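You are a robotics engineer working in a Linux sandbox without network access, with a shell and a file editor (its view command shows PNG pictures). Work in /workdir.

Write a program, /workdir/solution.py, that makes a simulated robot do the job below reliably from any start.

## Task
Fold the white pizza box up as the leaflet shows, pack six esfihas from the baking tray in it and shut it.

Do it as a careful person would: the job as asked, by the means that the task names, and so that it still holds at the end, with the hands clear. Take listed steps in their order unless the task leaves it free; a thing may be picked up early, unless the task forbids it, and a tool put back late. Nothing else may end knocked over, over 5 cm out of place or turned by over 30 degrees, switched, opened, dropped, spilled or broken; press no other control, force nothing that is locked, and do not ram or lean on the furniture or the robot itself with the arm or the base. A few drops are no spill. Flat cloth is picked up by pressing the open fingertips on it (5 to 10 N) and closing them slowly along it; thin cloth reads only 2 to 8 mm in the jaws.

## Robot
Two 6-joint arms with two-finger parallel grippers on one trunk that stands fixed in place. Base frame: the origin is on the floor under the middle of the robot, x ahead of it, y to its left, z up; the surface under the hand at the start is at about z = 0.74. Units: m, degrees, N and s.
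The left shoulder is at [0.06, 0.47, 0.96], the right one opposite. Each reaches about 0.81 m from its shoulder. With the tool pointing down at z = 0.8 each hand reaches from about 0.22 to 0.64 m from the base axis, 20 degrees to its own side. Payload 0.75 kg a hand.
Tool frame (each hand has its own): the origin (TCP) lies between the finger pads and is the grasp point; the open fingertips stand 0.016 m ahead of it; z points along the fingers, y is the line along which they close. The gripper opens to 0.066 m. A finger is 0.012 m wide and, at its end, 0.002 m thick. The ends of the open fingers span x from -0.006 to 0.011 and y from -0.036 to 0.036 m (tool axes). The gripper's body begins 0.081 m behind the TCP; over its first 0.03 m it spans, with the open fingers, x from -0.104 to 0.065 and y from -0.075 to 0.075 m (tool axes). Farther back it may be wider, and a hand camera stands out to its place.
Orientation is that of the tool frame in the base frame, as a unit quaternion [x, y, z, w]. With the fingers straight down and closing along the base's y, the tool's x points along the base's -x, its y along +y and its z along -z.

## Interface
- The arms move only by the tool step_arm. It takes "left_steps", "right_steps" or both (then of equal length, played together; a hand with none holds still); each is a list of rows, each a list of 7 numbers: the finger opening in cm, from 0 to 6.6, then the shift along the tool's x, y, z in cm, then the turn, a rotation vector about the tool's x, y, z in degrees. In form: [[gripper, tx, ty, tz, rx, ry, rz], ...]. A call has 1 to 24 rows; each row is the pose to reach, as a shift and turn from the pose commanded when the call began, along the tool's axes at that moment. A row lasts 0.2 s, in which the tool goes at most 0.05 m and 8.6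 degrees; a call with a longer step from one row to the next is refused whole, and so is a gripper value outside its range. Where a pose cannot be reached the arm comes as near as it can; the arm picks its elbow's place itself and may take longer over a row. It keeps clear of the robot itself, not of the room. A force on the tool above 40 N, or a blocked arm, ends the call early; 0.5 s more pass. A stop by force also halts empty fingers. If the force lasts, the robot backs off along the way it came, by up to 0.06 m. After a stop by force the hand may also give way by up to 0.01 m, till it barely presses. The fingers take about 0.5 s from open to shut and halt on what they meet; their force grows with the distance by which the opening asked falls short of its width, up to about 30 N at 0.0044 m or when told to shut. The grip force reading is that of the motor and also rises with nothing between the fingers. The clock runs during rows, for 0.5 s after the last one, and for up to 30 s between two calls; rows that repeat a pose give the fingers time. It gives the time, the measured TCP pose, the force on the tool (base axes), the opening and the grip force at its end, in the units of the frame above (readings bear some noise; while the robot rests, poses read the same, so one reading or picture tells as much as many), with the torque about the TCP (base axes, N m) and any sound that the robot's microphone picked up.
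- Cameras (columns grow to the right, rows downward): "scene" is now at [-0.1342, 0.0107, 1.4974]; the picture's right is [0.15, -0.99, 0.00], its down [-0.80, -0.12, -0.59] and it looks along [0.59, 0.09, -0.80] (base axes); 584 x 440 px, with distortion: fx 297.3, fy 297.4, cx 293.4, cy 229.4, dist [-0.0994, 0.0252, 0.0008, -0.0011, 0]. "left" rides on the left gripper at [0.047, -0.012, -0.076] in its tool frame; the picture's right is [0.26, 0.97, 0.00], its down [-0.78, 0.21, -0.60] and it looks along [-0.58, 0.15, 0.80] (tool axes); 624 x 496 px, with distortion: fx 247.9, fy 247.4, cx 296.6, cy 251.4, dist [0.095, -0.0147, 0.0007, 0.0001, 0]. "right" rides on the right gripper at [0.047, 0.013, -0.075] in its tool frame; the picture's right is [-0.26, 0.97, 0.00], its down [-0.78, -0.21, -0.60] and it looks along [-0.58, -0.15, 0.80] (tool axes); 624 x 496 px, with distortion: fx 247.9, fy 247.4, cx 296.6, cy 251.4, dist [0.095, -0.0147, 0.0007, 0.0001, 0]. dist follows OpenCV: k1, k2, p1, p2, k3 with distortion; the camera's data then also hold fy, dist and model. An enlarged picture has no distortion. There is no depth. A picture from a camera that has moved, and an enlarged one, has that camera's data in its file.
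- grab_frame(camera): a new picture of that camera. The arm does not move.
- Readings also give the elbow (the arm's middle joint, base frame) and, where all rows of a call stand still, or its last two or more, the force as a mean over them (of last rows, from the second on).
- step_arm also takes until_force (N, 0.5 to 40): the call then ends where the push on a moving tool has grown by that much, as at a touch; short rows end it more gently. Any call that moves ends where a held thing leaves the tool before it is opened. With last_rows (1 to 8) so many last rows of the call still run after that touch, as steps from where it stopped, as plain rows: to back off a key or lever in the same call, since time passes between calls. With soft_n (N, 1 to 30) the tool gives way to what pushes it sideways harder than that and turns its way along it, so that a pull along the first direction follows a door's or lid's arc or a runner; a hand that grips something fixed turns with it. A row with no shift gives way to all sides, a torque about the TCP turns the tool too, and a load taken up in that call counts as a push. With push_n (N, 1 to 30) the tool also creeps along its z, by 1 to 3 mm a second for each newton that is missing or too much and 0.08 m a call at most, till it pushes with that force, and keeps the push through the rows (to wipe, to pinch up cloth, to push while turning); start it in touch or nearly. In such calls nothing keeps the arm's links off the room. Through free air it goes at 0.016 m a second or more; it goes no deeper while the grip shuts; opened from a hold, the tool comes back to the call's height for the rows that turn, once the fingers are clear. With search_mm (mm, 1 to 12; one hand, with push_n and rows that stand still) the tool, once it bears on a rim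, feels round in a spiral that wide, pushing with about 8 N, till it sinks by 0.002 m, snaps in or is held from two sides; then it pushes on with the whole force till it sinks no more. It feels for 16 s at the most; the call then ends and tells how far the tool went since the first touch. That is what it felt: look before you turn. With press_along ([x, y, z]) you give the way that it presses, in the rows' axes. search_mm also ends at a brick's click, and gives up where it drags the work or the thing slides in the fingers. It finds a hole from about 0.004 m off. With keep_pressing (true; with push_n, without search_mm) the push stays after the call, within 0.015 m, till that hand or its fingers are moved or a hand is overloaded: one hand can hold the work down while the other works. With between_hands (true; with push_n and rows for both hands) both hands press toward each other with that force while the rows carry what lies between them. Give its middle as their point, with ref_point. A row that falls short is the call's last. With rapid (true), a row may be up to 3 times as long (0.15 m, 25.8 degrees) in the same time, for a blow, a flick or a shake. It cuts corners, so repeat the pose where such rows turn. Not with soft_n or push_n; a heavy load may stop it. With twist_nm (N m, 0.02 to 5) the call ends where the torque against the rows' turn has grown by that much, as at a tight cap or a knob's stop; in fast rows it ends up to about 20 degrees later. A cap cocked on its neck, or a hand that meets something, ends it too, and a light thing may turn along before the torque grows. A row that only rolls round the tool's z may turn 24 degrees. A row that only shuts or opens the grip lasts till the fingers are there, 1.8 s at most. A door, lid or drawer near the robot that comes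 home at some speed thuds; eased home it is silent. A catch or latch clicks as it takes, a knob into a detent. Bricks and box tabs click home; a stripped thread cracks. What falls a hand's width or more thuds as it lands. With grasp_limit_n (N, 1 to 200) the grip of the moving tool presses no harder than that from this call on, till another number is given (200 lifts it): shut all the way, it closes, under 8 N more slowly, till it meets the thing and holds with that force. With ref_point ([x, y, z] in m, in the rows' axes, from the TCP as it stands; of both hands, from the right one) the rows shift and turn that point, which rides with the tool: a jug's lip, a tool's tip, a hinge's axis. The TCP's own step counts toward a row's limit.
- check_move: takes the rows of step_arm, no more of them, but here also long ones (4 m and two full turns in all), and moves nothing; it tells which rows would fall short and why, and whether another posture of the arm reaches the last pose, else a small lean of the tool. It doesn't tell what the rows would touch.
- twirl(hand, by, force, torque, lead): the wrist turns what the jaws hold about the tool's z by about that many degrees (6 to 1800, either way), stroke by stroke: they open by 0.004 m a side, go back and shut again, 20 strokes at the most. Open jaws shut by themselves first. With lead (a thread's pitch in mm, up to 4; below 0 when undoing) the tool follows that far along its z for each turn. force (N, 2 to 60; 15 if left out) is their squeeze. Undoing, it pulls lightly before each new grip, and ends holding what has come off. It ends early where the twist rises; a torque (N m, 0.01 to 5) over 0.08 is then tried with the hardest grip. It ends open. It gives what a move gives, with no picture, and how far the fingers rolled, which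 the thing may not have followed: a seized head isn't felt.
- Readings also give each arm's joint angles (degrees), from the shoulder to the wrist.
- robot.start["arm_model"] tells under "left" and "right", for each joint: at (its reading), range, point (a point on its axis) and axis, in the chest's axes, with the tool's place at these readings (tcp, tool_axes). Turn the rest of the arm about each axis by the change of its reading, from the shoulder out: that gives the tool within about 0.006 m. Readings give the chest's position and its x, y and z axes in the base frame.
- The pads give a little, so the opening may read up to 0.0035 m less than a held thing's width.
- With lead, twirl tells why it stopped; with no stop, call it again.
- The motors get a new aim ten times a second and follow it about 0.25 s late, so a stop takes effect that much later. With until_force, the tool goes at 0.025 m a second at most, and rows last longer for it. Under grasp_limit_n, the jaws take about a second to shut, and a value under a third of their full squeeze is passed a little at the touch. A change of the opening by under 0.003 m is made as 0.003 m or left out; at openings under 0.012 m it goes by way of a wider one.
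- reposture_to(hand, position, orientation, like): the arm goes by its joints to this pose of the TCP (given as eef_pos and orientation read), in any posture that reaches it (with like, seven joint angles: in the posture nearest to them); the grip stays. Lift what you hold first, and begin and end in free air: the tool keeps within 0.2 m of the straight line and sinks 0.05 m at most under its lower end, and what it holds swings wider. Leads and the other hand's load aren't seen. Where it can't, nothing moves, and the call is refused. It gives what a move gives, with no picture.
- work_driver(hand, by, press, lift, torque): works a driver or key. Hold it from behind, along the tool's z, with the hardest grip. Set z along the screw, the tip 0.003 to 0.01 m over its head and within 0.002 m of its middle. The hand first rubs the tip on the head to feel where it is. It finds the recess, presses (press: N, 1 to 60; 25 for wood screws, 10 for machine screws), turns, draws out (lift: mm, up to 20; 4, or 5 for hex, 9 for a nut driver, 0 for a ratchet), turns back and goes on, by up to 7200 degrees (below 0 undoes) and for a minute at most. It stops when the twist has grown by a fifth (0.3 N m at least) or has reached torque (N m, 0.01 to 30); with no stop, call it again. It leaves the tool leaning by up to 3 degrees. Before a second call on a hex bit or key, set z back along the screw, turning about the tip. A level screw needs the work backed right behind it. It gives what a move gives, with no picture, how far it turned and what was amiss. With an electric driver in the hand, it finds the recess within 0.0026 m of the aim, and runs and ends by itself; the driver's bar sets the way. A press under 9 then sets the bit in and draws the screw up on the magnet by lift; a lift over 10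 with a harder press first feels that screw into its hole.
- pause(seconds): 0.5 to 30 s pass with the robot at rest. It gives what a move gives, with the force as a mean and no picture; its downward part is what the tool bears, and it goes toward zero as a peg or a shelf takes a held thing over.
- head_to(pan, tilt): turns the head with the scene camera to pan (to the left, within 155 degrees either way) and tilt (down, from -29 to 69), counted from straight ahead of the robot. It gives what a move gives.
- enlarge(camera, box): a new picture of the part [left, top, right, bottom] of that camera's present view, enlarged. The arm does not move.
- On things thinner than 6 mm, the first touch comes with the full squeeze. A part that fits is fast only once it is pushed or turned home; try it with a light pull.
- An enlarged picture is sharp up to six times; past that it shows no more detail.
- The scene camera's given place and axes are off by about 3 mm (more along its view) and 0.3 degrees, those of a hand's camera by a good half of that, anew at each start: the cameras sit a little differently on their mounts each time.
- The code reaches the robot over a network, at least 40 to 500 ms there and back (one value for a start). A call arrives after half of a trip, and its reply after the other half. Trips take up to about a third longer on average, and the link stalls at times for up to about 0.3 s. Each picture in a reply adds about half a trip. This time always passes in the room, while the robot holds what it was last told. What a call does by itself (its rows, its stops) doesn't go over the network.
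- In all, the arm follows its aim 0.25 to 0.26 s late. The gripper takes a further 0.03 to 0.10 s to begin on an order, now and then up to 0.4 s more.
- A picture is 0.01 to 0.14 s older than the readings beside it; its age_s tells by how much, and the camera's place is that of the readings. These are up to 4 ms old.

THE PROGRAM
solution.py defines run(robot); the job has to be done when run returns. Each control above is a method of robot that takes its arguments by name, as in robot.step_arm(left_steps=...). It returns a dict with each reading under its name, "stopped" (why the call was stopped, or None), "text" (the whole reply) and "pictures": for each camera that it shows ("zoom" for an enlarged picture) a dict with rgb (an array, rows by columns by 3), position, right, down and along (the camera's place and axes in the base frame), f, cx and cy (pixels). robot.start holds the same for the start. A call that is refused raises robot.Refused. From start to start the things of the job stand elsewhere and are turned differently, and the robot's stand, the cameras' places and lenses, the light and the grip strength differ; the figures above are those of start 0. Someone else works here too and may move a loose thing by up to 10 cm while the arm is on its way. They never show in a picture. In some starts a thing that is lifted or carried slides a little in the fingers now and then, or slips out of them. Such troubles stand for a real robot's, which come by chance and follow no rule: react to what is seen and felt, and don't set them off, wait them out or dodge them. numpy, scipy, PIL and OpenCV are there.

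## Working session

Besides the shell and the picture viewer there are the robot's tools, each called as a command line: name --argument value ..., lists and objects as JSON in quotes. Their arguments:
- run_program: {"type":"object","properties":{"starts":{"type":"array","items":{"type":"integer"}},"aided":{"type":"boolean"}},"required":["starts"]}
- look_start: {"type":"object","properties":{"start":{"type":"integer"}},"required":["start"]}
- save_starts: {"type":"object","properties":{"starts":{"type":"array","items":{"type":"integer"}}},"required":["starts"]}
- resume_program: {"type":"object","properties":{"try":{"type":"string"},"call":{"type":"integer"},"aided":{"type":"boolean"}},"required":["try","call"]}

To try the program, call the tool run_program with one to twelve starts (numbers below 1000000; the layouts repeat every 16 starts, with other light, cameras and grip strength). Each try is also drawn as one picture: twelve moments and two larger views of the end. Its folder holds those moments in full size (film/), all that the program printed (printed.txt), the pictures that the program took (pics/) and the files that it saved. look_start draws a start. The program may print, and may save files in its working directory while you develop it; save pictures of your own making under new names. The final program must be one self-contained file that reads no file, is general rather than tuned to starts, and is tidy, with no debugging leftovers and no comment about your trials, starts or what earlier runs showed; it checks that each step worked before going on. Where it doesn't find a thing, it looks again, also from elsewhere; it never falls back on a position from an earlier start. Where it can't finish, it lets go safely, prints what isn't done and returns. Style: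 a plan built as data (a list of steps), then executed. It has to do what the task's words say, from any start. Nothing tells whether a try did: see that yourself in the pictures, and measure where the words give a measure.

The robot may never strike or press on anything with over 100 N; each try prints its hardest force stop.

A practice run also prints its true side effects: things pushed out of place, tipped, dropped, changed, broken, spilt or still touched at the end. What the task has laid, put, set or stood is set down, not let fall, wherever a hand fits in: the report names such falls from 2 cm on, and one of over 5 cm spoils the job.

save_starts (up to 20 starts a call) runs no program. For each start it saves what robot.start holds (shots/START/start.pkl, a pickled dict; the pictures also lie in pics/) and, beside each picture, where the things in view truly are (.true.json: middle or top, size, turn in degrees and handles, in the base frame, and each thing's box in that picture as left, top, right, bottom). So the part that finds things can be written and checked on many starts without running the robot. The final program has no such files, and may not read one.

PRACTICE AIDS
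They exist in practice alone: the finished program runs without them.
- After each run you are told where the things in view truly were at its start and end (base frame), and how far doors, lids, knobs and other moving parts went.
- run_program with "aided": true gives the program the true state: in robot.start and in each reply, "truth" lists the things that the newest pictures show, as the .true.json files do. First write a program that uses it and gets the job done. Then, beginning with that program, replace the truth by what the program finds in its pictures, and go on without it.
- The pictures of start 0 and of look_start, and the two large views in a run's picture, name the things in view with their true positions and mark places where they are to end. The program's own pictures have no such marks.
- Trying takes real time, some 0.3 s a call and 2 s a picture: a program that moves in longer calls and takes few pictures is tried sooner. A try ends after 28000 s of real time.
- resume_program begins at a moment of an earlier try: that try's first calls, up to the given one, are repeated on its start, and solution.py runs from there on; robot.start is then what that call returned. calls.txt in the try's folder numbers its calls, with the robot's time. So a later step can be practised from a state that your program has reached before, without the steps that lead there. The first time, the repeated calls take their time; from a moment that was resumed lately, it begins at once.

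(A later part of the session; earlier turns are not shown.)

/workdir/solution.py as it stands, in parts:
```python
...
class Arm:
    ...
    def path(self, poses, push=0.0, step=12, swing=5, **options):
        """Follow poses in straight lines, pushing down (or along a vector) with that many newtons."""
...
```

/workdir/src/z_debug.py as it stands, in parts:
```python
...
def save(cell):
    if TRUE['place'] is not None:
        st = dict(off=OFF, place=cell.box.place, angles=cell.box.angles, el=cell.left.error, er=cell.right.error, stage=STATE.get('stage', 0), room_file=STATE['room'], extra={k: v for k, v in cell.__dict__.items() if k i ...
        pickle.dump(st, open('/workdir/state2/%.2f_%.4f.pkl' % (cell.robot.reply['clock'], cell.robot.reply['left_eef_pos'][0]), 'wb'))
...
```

View /tmp/ends.png

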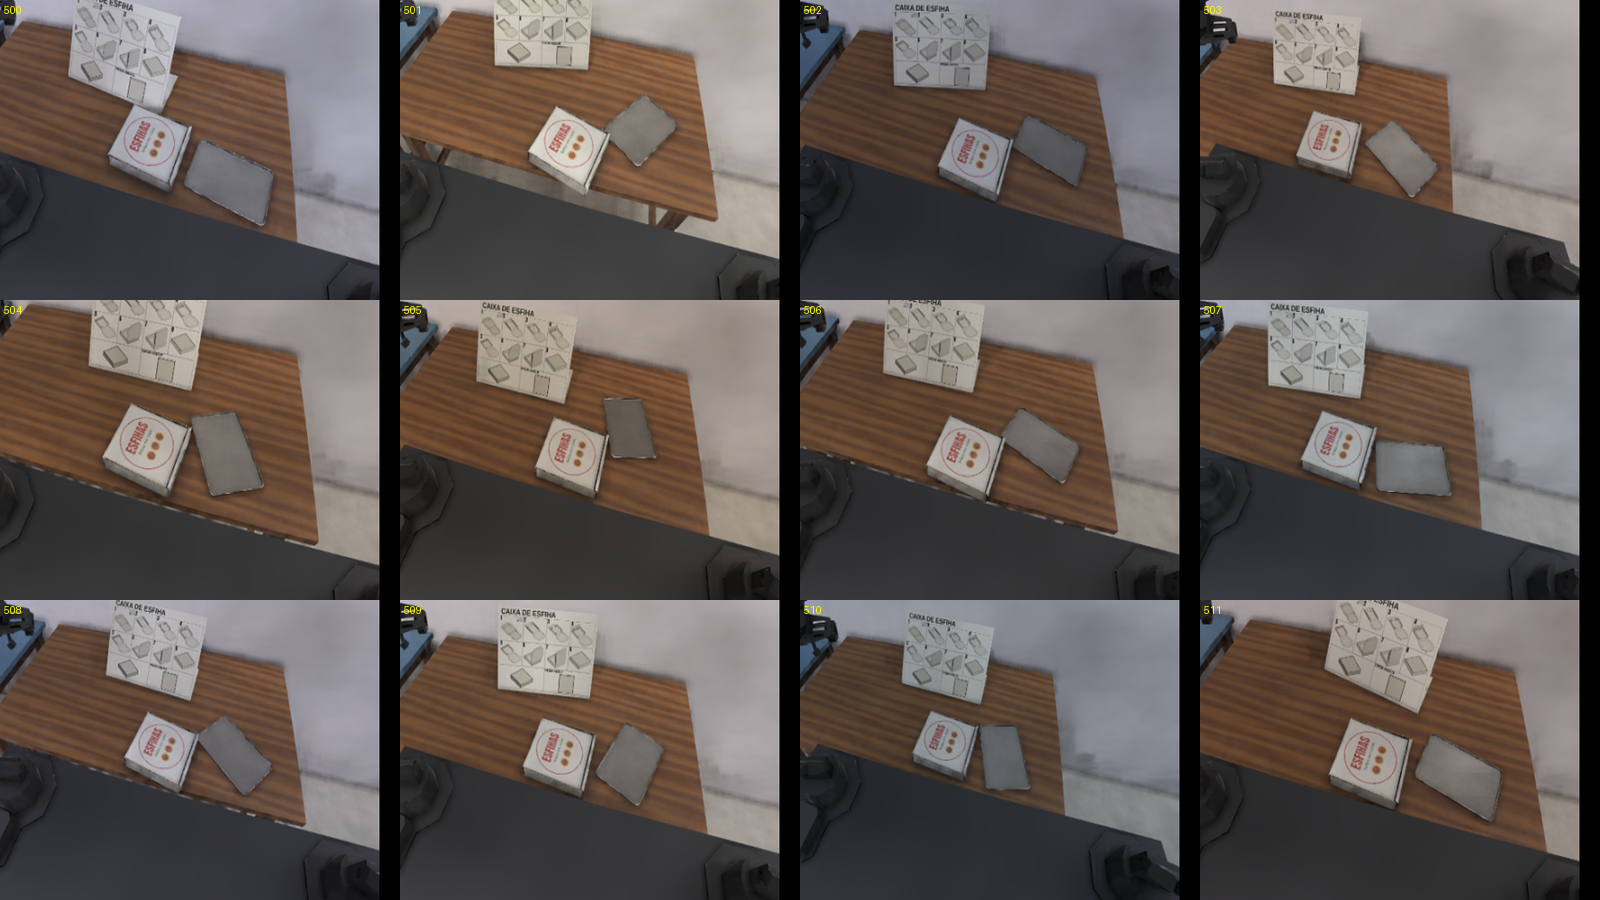

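View /tmp/zooms.png

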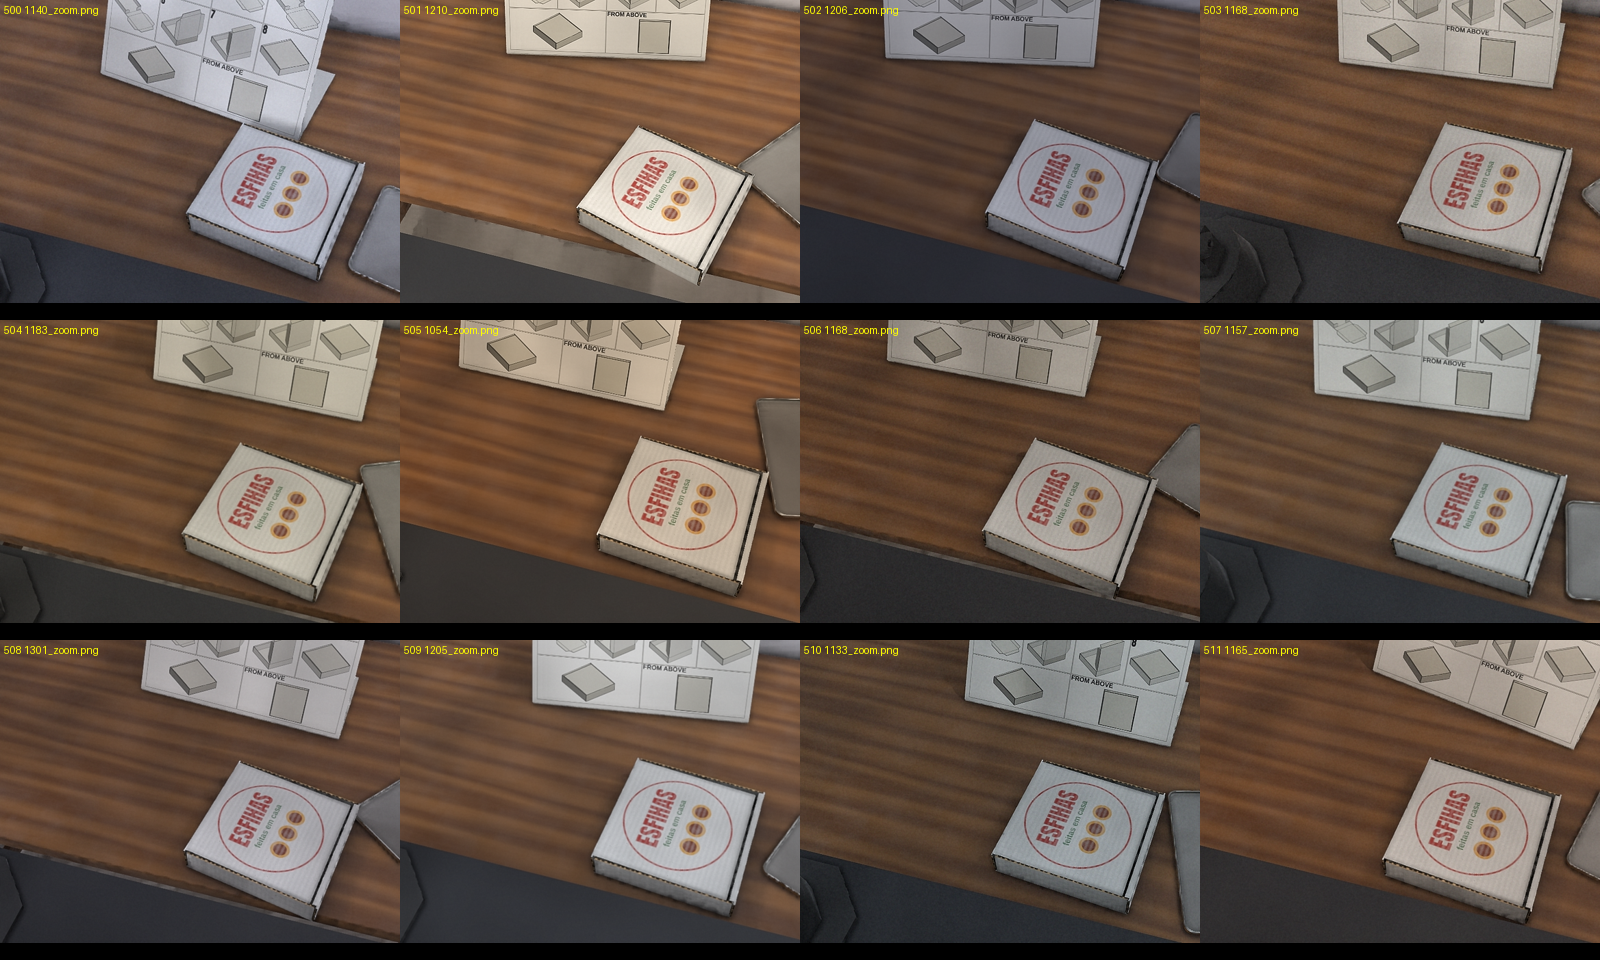

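run_program --starts '[512,513,514,515]'

```text
start 512: the program ran to its end; ended at 1865 s after 1220 calls; force stops 0; side effects: none; picture: runs/143_start512/film.png
truly, at the start (base frame, m): white pizza box middle [0.394, 0.101, 0.741], turned 17.0 degrees; esfiha middle [0.389, -0.18, 0.753], turned -81.0 degrees; white pizza box inside top [0.394, 0.102, 0.743], turned 17.0 degrees; esfiha middle [0.47, -0.168, 0.753], turned 19.0 degrees; esfiha middle [0.401, -0.261, 0.753], turned -31.0 degrees; esfiha middle [0.563, -0.236, 0.753], turned 169.0 degrees; esfiha middle [0.551, -0.155, 0.753], turned 119.0 degrees; esfiha middle [0.482, -0.249, 0.753], turned 69.0 degrees; baking tray middle [0.476, -0.208, 0.744], turned -81.0 degrees; white pizza box left front ear middle [0.314, -0.06, 0.741], turned to 0.0 degrees (shut 90.0, open 0.0); white pizza box left side middle [0.276, 0.065, 0.741], turned to 0.0 degrees (shut 90.0, open 0.0); white pizza box inner wall middle [0.445, -0.069, 0.741], turned to 0.0 degrees (shut 90.0, open 0.0); white pizza box wall top middle [0.438, -0.046, 0.741], turned to 0.0 degrees (shut 90.0, open 0.0); white pizza box left back ear middle [0.24, 0.188, 0.741], turned to 0.0 degrees (shut 90.0, open 0.0); white pizza box front wall middle [0.431, -0.022, 0.741], turned to -0.0 degrees (shut 90.0, open 0.0); white pizza box back wall middle [0.357, 0.224, 0.741], turned to -0.0 degrees (shut 90.0, open 0.0)
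truly, at the end (base frame, m): white pizza box middle [0.355, 0.018, 0.741], turned -10.0 degrees; esfiha middle [0.396, 0.071, 0.752], turned 145.0 degrees; white pizza box inside top [0.355, 0.02, 0.743], turned -10.0 degrees; esfiha middle [0.32, 0.086, 0.752], turned 46.0 degrees; esfiha middle [0.398, 0.012, 0.752], turned -64.0 degrees; esfiha middle [0.323, 0.025, 0.752], turned -153.0 degrees; esfiha middle [0.376, -0.043, 0.752], turned 96.0 degrees; esfiha middle [0.3, -0.032, 0.752], turned -1.0 degrees
truly, parts that move: white pizza box left front ear turns from 90 (shut) to 0 (open) degrees: 0 at the start, -28.4 to 135.2 on the way, 89.6 at the end; white pizza box left side turns from 90 (shut) to 0 (open) degrees: 0 at the start, -0.1 to 148.8 on the way, 91 at the end; white pizza box inner wall turns from 90 (shut) to 0 (open) degrees: 0 at the start, 0 to 109.6 on the way, 85.2 at the end; white pizza box wall top turns from 90 (shut) to 0 (open) degrees: 0 at the start, 0 to 98.3 on the way, 93.9 at the end; white pizza box left back ear turns from 90 (shut) to 0 (open) degrees: 0 at the start, -28.9 to 155.9 on the way, 89.4 at the end; white pizza box front wall turns from 90 (shut) to 0 (open) degrees: -0 at the start, -0 to 94.3 on the way, 89.4 at the end; white pizza box back wall turns from 90 (shut) to 0 (open) degrees: -0 at the start, -10.7 to 90.6 on the way, 87.2 at the end; white pizza box right side turns from 90 (shut) to 0 (open) degrees: 0 at the start, -0.1 to 140 on the way, 90.3 at the end
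trying again: the esfiha has moved
the box is packed and shut

start 513: the program ran to its end; ended at 1832 s after 1185 calls; force stops 1, the hardest at 40 N; side effects: none; picture: runs/143_start513/film.png
truly, at the start (base frame, m): white pizza box middle [0.351, 0.308, 0.741], turned -6.0 degrees; esfiha middle [0.427, -0.12, 0.753], turned 131.0 degrees; white pizza box inside top [0.351, 0.31, 0.743], turned -6.0 degrees; esfiha middle [0.467, -0.049, 0.753], turned 81.0 degrees; esfiha middle [0.324, 0.031, 0.753], turned -119.0 degrees; esfiha middle [0.356, -0.08, 0.753], turned 31.0 degrees; esfiha middle [0.284, -0.04, 0.753], turned -69.0 degrees; esfiha middle [0.396, -0.009, 0.753], turned -19.0 degrees; white pizza box front wall middle [0.338, 0.181, 0.741], turned to -0.0 degrees (shut 90.0, open 0.0); white pizza box wall top middle [0.336, 0.156, 0.741], turned to 0.0 degrees (shut 90.0, open 0.0); white pizza box right front ear middle [0.46, 0.166, 0.741], turned to 0.0 degrees (shut 90.0, open 0.0); white pizza box right side middle [0.474, 0.296, 0.741], turned to 0.0 degrees (shut 90.0, open 0.0); white pizza box inner wall middle [0.333, 0.132, 0.741], turned to 0.0 degrees (shut 90.0, open 0.0); baking tray middle [0.376, -0.044, 0.744], turned -119.0 degrees; white pizza box left front ear middle [0.216, 0.191, 0.741], turned to 0.0 degrees (shut 90.0, open 0.0); white pizza box left side middle [0.228, 0.32, 0.741], turned to 0.0 degrees (shut 90.0, open 0.0)
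truly, at the end (base frame, m): white pizza box middle [0.32, 0.26, 0.741], turned -6.0 degrees; esfiha middle [0.359, 0.328, 0.752], turned -151.0 degrees; white pizza box inside top [0.32, 0.261, 0.743], turned -6.0 degrees; esfiha middle [0.285, 0.329, 0.752], turned -56.0 degrees; esfiha middle [0.365, 0.265, 0.752], turned -92.0 degrees; esfiha middle [0.29, 0.277, 0.752], turned 42.0 degrees; esfiha middle [0.35, 0.205, 0.752], turned 1.0 degrees; esfiha middle [0.272, 0.213, 0.752], turned 117.0 degrees; white pizza box back wall middle [0.33, 0.367, 0.763], turned to 87.2 degrees (shut 90.0, open 0.0); white pizza box right back ear middle [0.406, 0.355, 0.763], turned to 89.4 degrees (shut 90.0, open 0.0); white pizza box lid middle [0.32, 0.267, 0.781], turned to 94.7 degrees (shut 90.0, open 0.0)
truly, parts that move: white pizza box front wall turns from 90 (shut) to 0 (open) degrees: -0 at the start, -3.5 to 94.9 on the way, 89.4 at the end; white pizza box wall top turns from 90 (shut) to 0 (open) degrees: 0 at the start, -0.1 to 98 on the way, 93.7 at the end; white pizza box right front ear turns from 90 (shut) to 0 (open) degrees: 0 at the start, -16.7 to 138 on the way, 89.6 at the end; white pizza box right side turns from 90 (shut) to 0 (open) degrees: 0 at the start, -0.1 to 143.7 on the way, 90.8 at the end; white pizza box inner wall turns from 90 (shut) to 0 (open) degrees: 0 at the start, 0 to 109.7 on the way, 85.4 at the end; white pizza box left front ear turns from 90 (shut) to 0 (open) degrees: 0 at the start, -18.8 to 142 on the way, 89.6 at the end; white pizza box left side turns from 90 (shut) to 0 (open) degrees: 0 at the start, -0.1 to 145.1 on the way, 91.1 at the end; white pizza box back wall turns from 90 (shut) to 0 (open) degrees: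 -0 at the start, -0.5 to 90.6 on the way, 87.2 at the end
trying again: stopped in row 10 (left hand): the force on the tool passed its limit at 40 N (the readings are from after the stop); the commanded pose is now the measured one
trying again: the box has moved
the box is packed and shut

start 514: the program ran to its end; ended at 1907 s after 1066 calls; force stops 1, the hardest at 40 N; side effects: none; picture: runs/143_start514/film.png
truly, at the start (base frame, m): white pizza box middle [0.306, 0.135, 0.741], turned -6.0 degrees; esfiha middle [0.418, -0.207, 0.753], turned -166.0 degrees; white pizza box inside top [0.306, 0.136, 0.743], turned -6.0 degrees; esfiha middle [0.33, -0.131, 0.753], turned -16.0 degrees; esfiha middle [0.5, -0.201, 0.753], turned 94.0 degrees; esfiha middle [0.336, -0.213, 0.753], turned -66.0 degrees; esfiha middle [0.494, -0.119, 0.753], turned 144.0 degrees; esfiha middle [0.412, -0.125, 0.753], turned -116.0 degrees; baking tray middle [0.415, -0.166, 0.744], turned 94.0 degrees; white pizza box front wall middle [0.291, 0.007, 0.741], turned to -0.0 degrees (shut 90.0, open 0.0); white pizza box right side middle [0.428, 0.121, 0.741], turned to 0.0 degrees (shut 90.0, open 0.0); white pizza box wall top middle [0.288, -0.017, 0.741], turned to 0.0 degrees (shut 90.0, open 0.0); white pizza box right front ear middle [0.413, -0.009, 0.741], turned to 0.0 degrees (shut 90.0, open 0.0); white pizza box inner wall middle [0.286, -0.042, 0.741], turned to 0.0 degrees (shut 90.0, open 0.0); white pizza box left side middle [0.183, 0.149, 0.741], turned to 0.0 degrees (shut 90.0, open 0.0); white pizza box back wall middle [0.32, 0.262, 0.741], turned to -0.0 degrees (shut 90.0, open 0.0)
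truly, at the end (base frame, m): white pizza box middle [0.352, 0.08, 0.741], turned -9.0 degrees; esfiha middle [0.394, 0.14, 0.752], turned 164.0 degrees; white pizza box inside top [0.353, 0.082, 0.743], turned -9.0 degrees; esfiha middle [0.319, 0.15, 0.752], turned -101.0 degrees; esfiha middle [0.401, 0.083, 0.752], turned -8.0 degrees; esfiha middle [0.323, 0.093, 0.752], turned 128.0 degrees; esfiha middle [0.377, 0.021, 0.752], turned -145.0 degrees; esfiha middle [0.3, 0.033, 0.752], turned -44.0 degrees
truly, parts that move: white pizza box front wall turns from 90 (shut) to 0 (open) degrees: -0 at the start, -0 to 94.8 on the way, 89.4 at the end; white pizza box right side turns from 90 (shut) to 0 (open) degrees: 0 at the start, -0.1 to 144.6 on the way, 89.8 at the end; white pizza box wall top turns from 90 (shut) to 0 (open) degrees: 0 at the start, 0 to 97.9 on the way, 93.9 at the end; white pizza box right front ear turns from 90 (shut) to 0 (open) degrees: 0 at the start, -16.5 to 145.9 on the way, 89.6 at the end; white pizza box inner wall turns from 90 (shut) to 0 (open) degrees: 0 at the start, 0 to 110.2 on the way, 85.3 at the end; white pizza box left side turns from 90 (shut) to 0 (open) degrees: 0 at the start, -0.1 to 147.4 on the way, 89.9 at the end; white pizza box back wall turns from 90 (shut) to 0 (open) degrees: -0 at the start, -3.3 to 90.6 on the way, 87.2 at the end; white pizza box right back ear turns from 90 (shut) to 0 (open) degrees: 0 at the start, -16.4 to 154.5 on the way, 82.3 at the end
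trying again: stopped in row 3 (left hand): the force on the tool passed its limit at 40 N (the readings are from after the stop); the commanded pose is now the measured one
the box is packed and shut

start 515: the program ran to its end; ended at 2140 s after 1167 calls; force stops 0; side effects: none; picture: runs/143_start515/film.png
truly, at the start (base frame, m): white pizza box middle [0.367, 0.194, 0.741], turned 2.0 degrees; esfiha middle [0.345, -0.242, 0.753], turned -33.0 degrees; white pizza box inside top [0.367, 0.195, 0.743], turned 2.0 degrees; esfiha middle [0.335, -0.16, 0.753], turned -83.0 degrees; esfiha middle [0.426, -0.232, 0.753], turned 67.0 degrees; esfiha middle [0.498, -0.141, 0.753], turned 117.0 degrees; esfiha middle [0.508, -0.222, 0.753], turned 167.0 degrees; esfiha middle [0.416, -0.151, 0.753], turned 17.0 degrees; white pizza box wall top middle [0.372, 0.041, 0.741], turned to 0.0 degrees (shut 90.0, open 0.0); white pizza box front wall middle [0.371, 0.065, 0.741], turned to -0.0 degrees (shut 90.0, open 0.0); white pizza box inner wall middle [0.373, 0.016, 0.741], turned to 0.0 degrees (shut 90.0, open 0.0); white pizza box left front ear middle [0.248, 0.059, 0.741], turned to 0.0 degrees (shut 90.0, open 0.0); white pizza box right front ear middle [0.494, 0.067, 0.741], turned to 0.0 degrees (shut 90.0, open 0.0); white pizza box left side middle [0.244, 0.189, 0.741], turned to 0.0 degrees (shut 90.0, open 0.0); white pizza box right side middle [0.49, 0.198, 0.741], turned to 0.0 degrees (shut 90.0, open 0.0); baking tray middle [0.421, -0.191, 0.744], turned -83.0 degrees
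truly, at the end (base frame, m): white pizza box middle [0.365, 0.046, 0.741], turned -9.0 degrees; esfiha middle [0.407, 0.103, 0.752], turned 136.0 degrees; white pizza box inside top [0.366, 0.048, 0.743], turned -9.0 degrees; esfiha middle [0.334, 0.104, 0.752], turned 40.0 degrees; esfiha middle [0.411, 0.044, 0.752], turned -77.0 degrees; esfiha middle [0.332, 0.052, 0.752], turned -169.0 degrees; esfiha middle [0.387, -0.017, 0.752], turned 84.0 degrees; esfiha middle [0.309, -0.005, 0.752], turned -13.0 degrees
truly, parts that move: white pizza box wall top turns from 90 (shut) to 0 (open) degrees: 0 at the start, 0 to 97.9 on the way, 93.8 at the end; white pizza box front wall turns from 90 (shut) to 0 (open) degrees: -0 at the start, -2.1 to 94.5 on the way, 89.4 at the end; white pizza box inner wall turns from 90 (shut) to 0 (open) degrees: 0 at the start, 0 to 109.3 on the way, 85.4 at the end; white pizza box left front ear turns from 90 (shut) to 0 (open) degrees: 0 at the start, -36.6 to 145.3 on the way, 89.6 at the end; white pizza box right front ear turns from 90 (shut) to 0 (open) degrees: 0 at the start, -16.2 to 144.3 on the way, 89.6 at the end; white pizza box left side turns from 90 (shut) to 0 (open) degrees: 0 at the start, -0.1 to 150.3 on the way, 89.7 at the end; white pizza box right side turns from 90 (shut) to 0 (open) degrees: 0 at the start, -0.1 to 144.1 on the way, 91.1 at the end; white pizza box lid flap turns from 90 (shut) to 0 (open) degrees: 0 at the start, 0 to 113 on the way, 84.7 at the end
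trying again: the esfiha has moved
trying again: the flap does not go in
the box is packed and shut
```

```bash
cd /workdir; cmp solution.py runs/143_start515/solution.py && cmp solution.py runs/142_start500/solution.py && echo "same file in both batches"; python - <<'EOF'
import glob, os
from PIL import Image, ImageDraw
Z=Image.new('RGB',(2*700,2*530))
for k,s in enumerate(range(512,516)):
    d=f'runs/143_start{s}'
    z=sorted(glob.glob(d+'/pics/*zoom*.png'), key=lambda p:int(os.path.basename(p).split('_')[0]))
    im=Image.open(z[-1]).convert('RGB').resize((700,528),Image.LANCZOS); ImageDraw.Draw(im).text((4,4),str(s),fill='yellow'); Z.paste(im,(700*(k%2),530*(k//2)))
Z.save('/tmp/zooms.png')
EOF
grep -n "#" solution.py | grep -v -- "-----" | cut -c1-170; cat runs/14[23]_start5*/printed.txt | sort | uniq -c | cut -c1-120
```

```text
same file in both batches
134:# CARRIES[k, i]: the crease of panel k swings panel i.
136:LONG = 'back wall', 'lid'  # the creases that swing the whole lid
137:# How far each crease may have moved between two looks without being worked.
141:BROWN, WHITE, DARK = range(3)  # the table and cut edges are brown
266:        self.slack, self.shift = slack, np.zeros(3)  # how far the camera may be off, and how far it has been moved
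267:        # White is the brightest of what lies well below the horizon.
274:        # What is white in front of the bare table must be card (1), and what is brown cannot be (-1).
329:    # What is seen edge on is too thin to be told from its neighbours.
524:        # A slight change in a crease that was left alone is taken for noise.
557:STIFFNESS = np.array([43.0, 230, 220, 70, 35, 10])  # N m / rad
561:SIGHT = about(1, -14)[:, 2]  # from the camera, through the part of its picture that the fingers leave free
564:# Wrist postures: bent down, bent up, or with the whole arm in one upright plane.
637:        self.error = np.zeros(15)  # joint offsets, shoulder shift, camera shift and turn
697:        # The gripper makes no change under 3 mm, so small ones are gathered.
928:        self.flank = -self.edge  # the leaflet's foot has a front and two flanks
984:RIGHT_HALF = np.array(list(product((200, 700), (-420, 180), [TABLE])))  # of the table, where the right hand reaches
994:        self.packed, self.outside, self.vacated = [], [], []  # esfihas in the box and elsewhere, spots on the tray
995:        self.focus, self.outcomes = None, []  # the crease being worked, and the angles that this may leave
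996:        self.drawn = set()  # the flaps that have been drawn over
1208:INSIDE, OUTSIDE = -1, 1  # the finger toward the box's middle, and the one beyond the crease
1209:RAISED = 14  # the least angle at which a finger gets a hold on a flap
1210:SPOTS = 0, 35, -35, 70, -70  # along a side
1335:        # Until one side stands the box is hard to move, so the place must also suit the next moves.
1413:    # Where the hand turns from rising to sinking, the joints' friction adds to the push, so that is eased there.
1497:# A wall top that lies on the ears holds the sides upright.
1601:    # The upper finger holds the inner wall down while the other comes out from under it and takes its place.
1634:    # The leaning fingers lift the inner wall as they close, so that its tabs ride over the base.
1651:        # Where the grip alone does not drag the tabs to their slots, rocking the hand works them along.
1683:EFFORT = np.array([1, 1, 3]) / 100  # of a change of place
1752:SLOTS = np.array([(32, 63), (-44, 63), (44, 3), (-32, 3), (32, -57), (-44, -57)], float)  # from the lid's end
1753:STEEPEST = 28  # the tilt beyond which the hand's camera would meet a wall
1771:        # In the box there is room for the fingers only beside the rows.
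2047:ALLOWANCE = 18  # for one step; its own move costs 3, and moving the box for it 1
     16 the box is packed and shut
      1 trying again: stopped in row 10 (left hand): the force on the tool passed its limit at 40 N (the readings are fr
      1 trying again: stopped in row 3 (left hand): the force on the tool passed its limit at 40 N (the readings are fro
      1 trying again: stopped in row 5 (left hand): the force on the tool passed its limit at 42 N (the readings are fro
      2 trying again: the box has moved
      5 trying again: the esfiha has moved
      1 trying again: the flap does not go in
```

View /tmp/zooms.png

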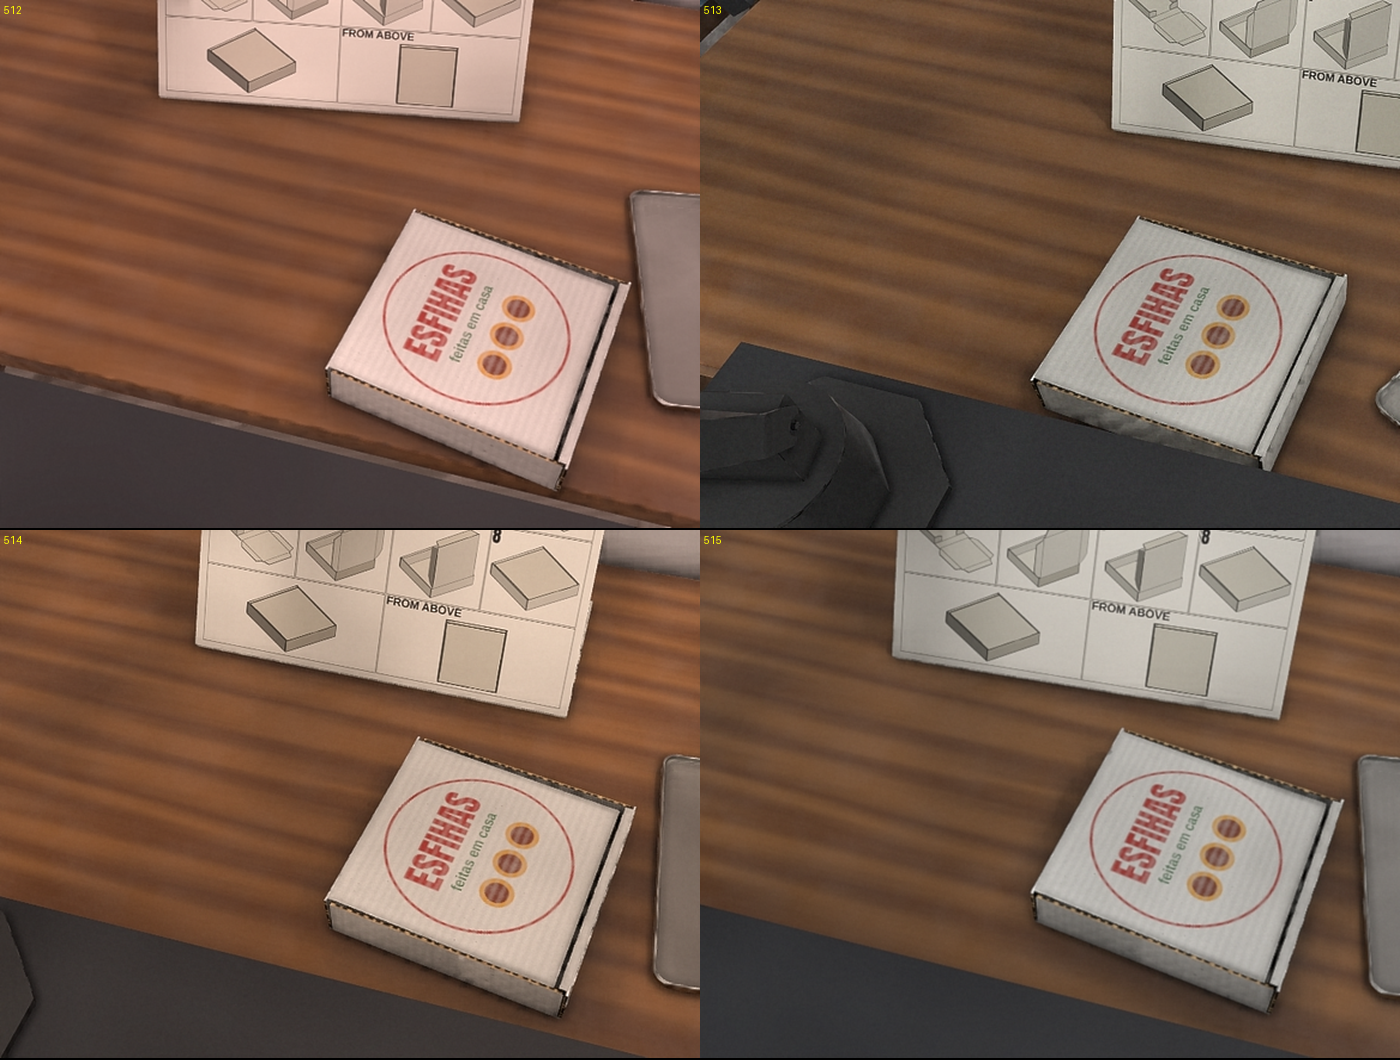

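View /workdir/runs/143_start515/film.png

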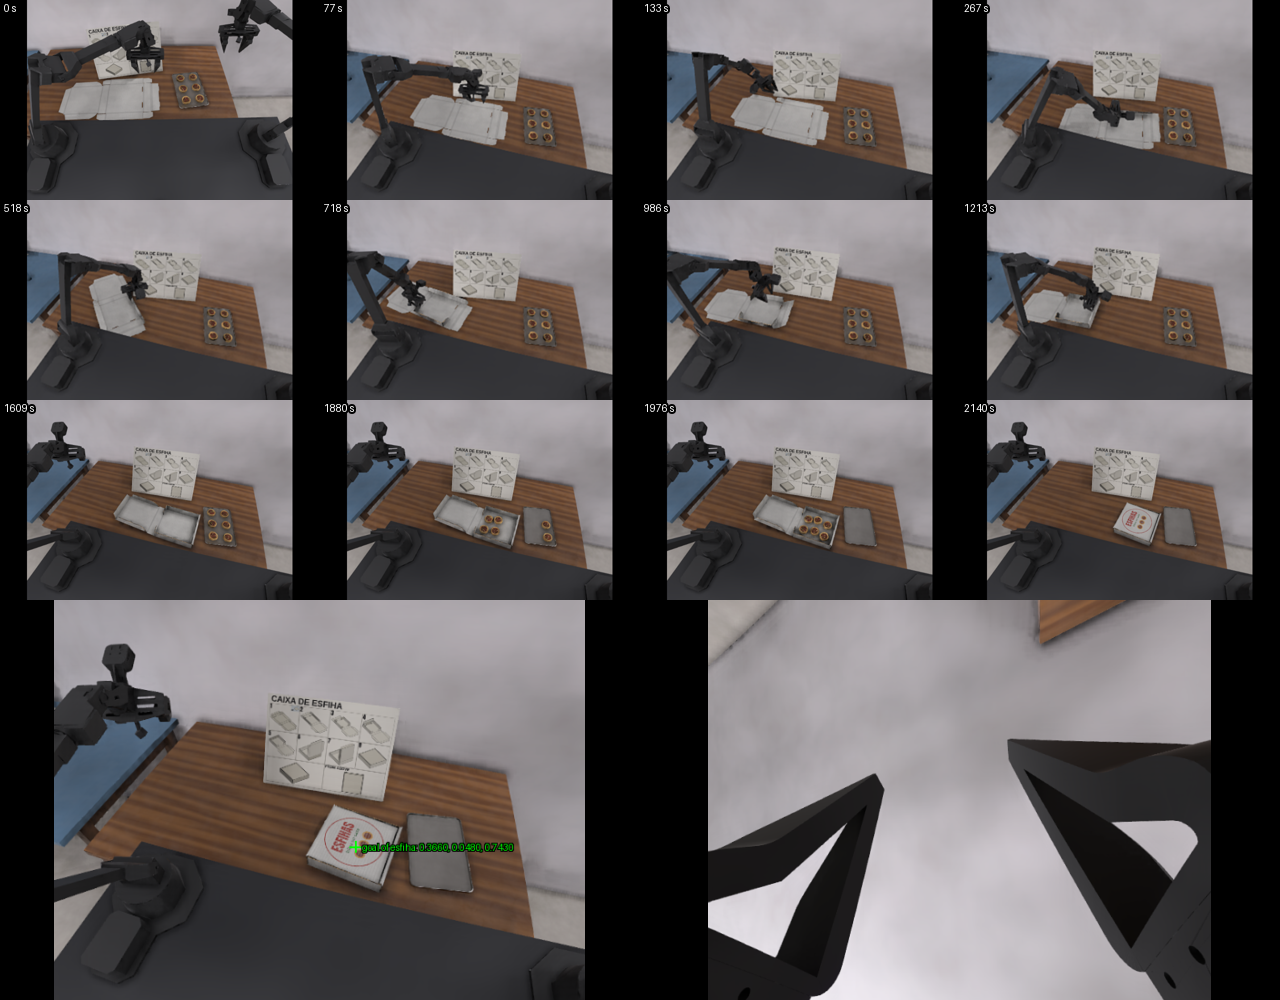

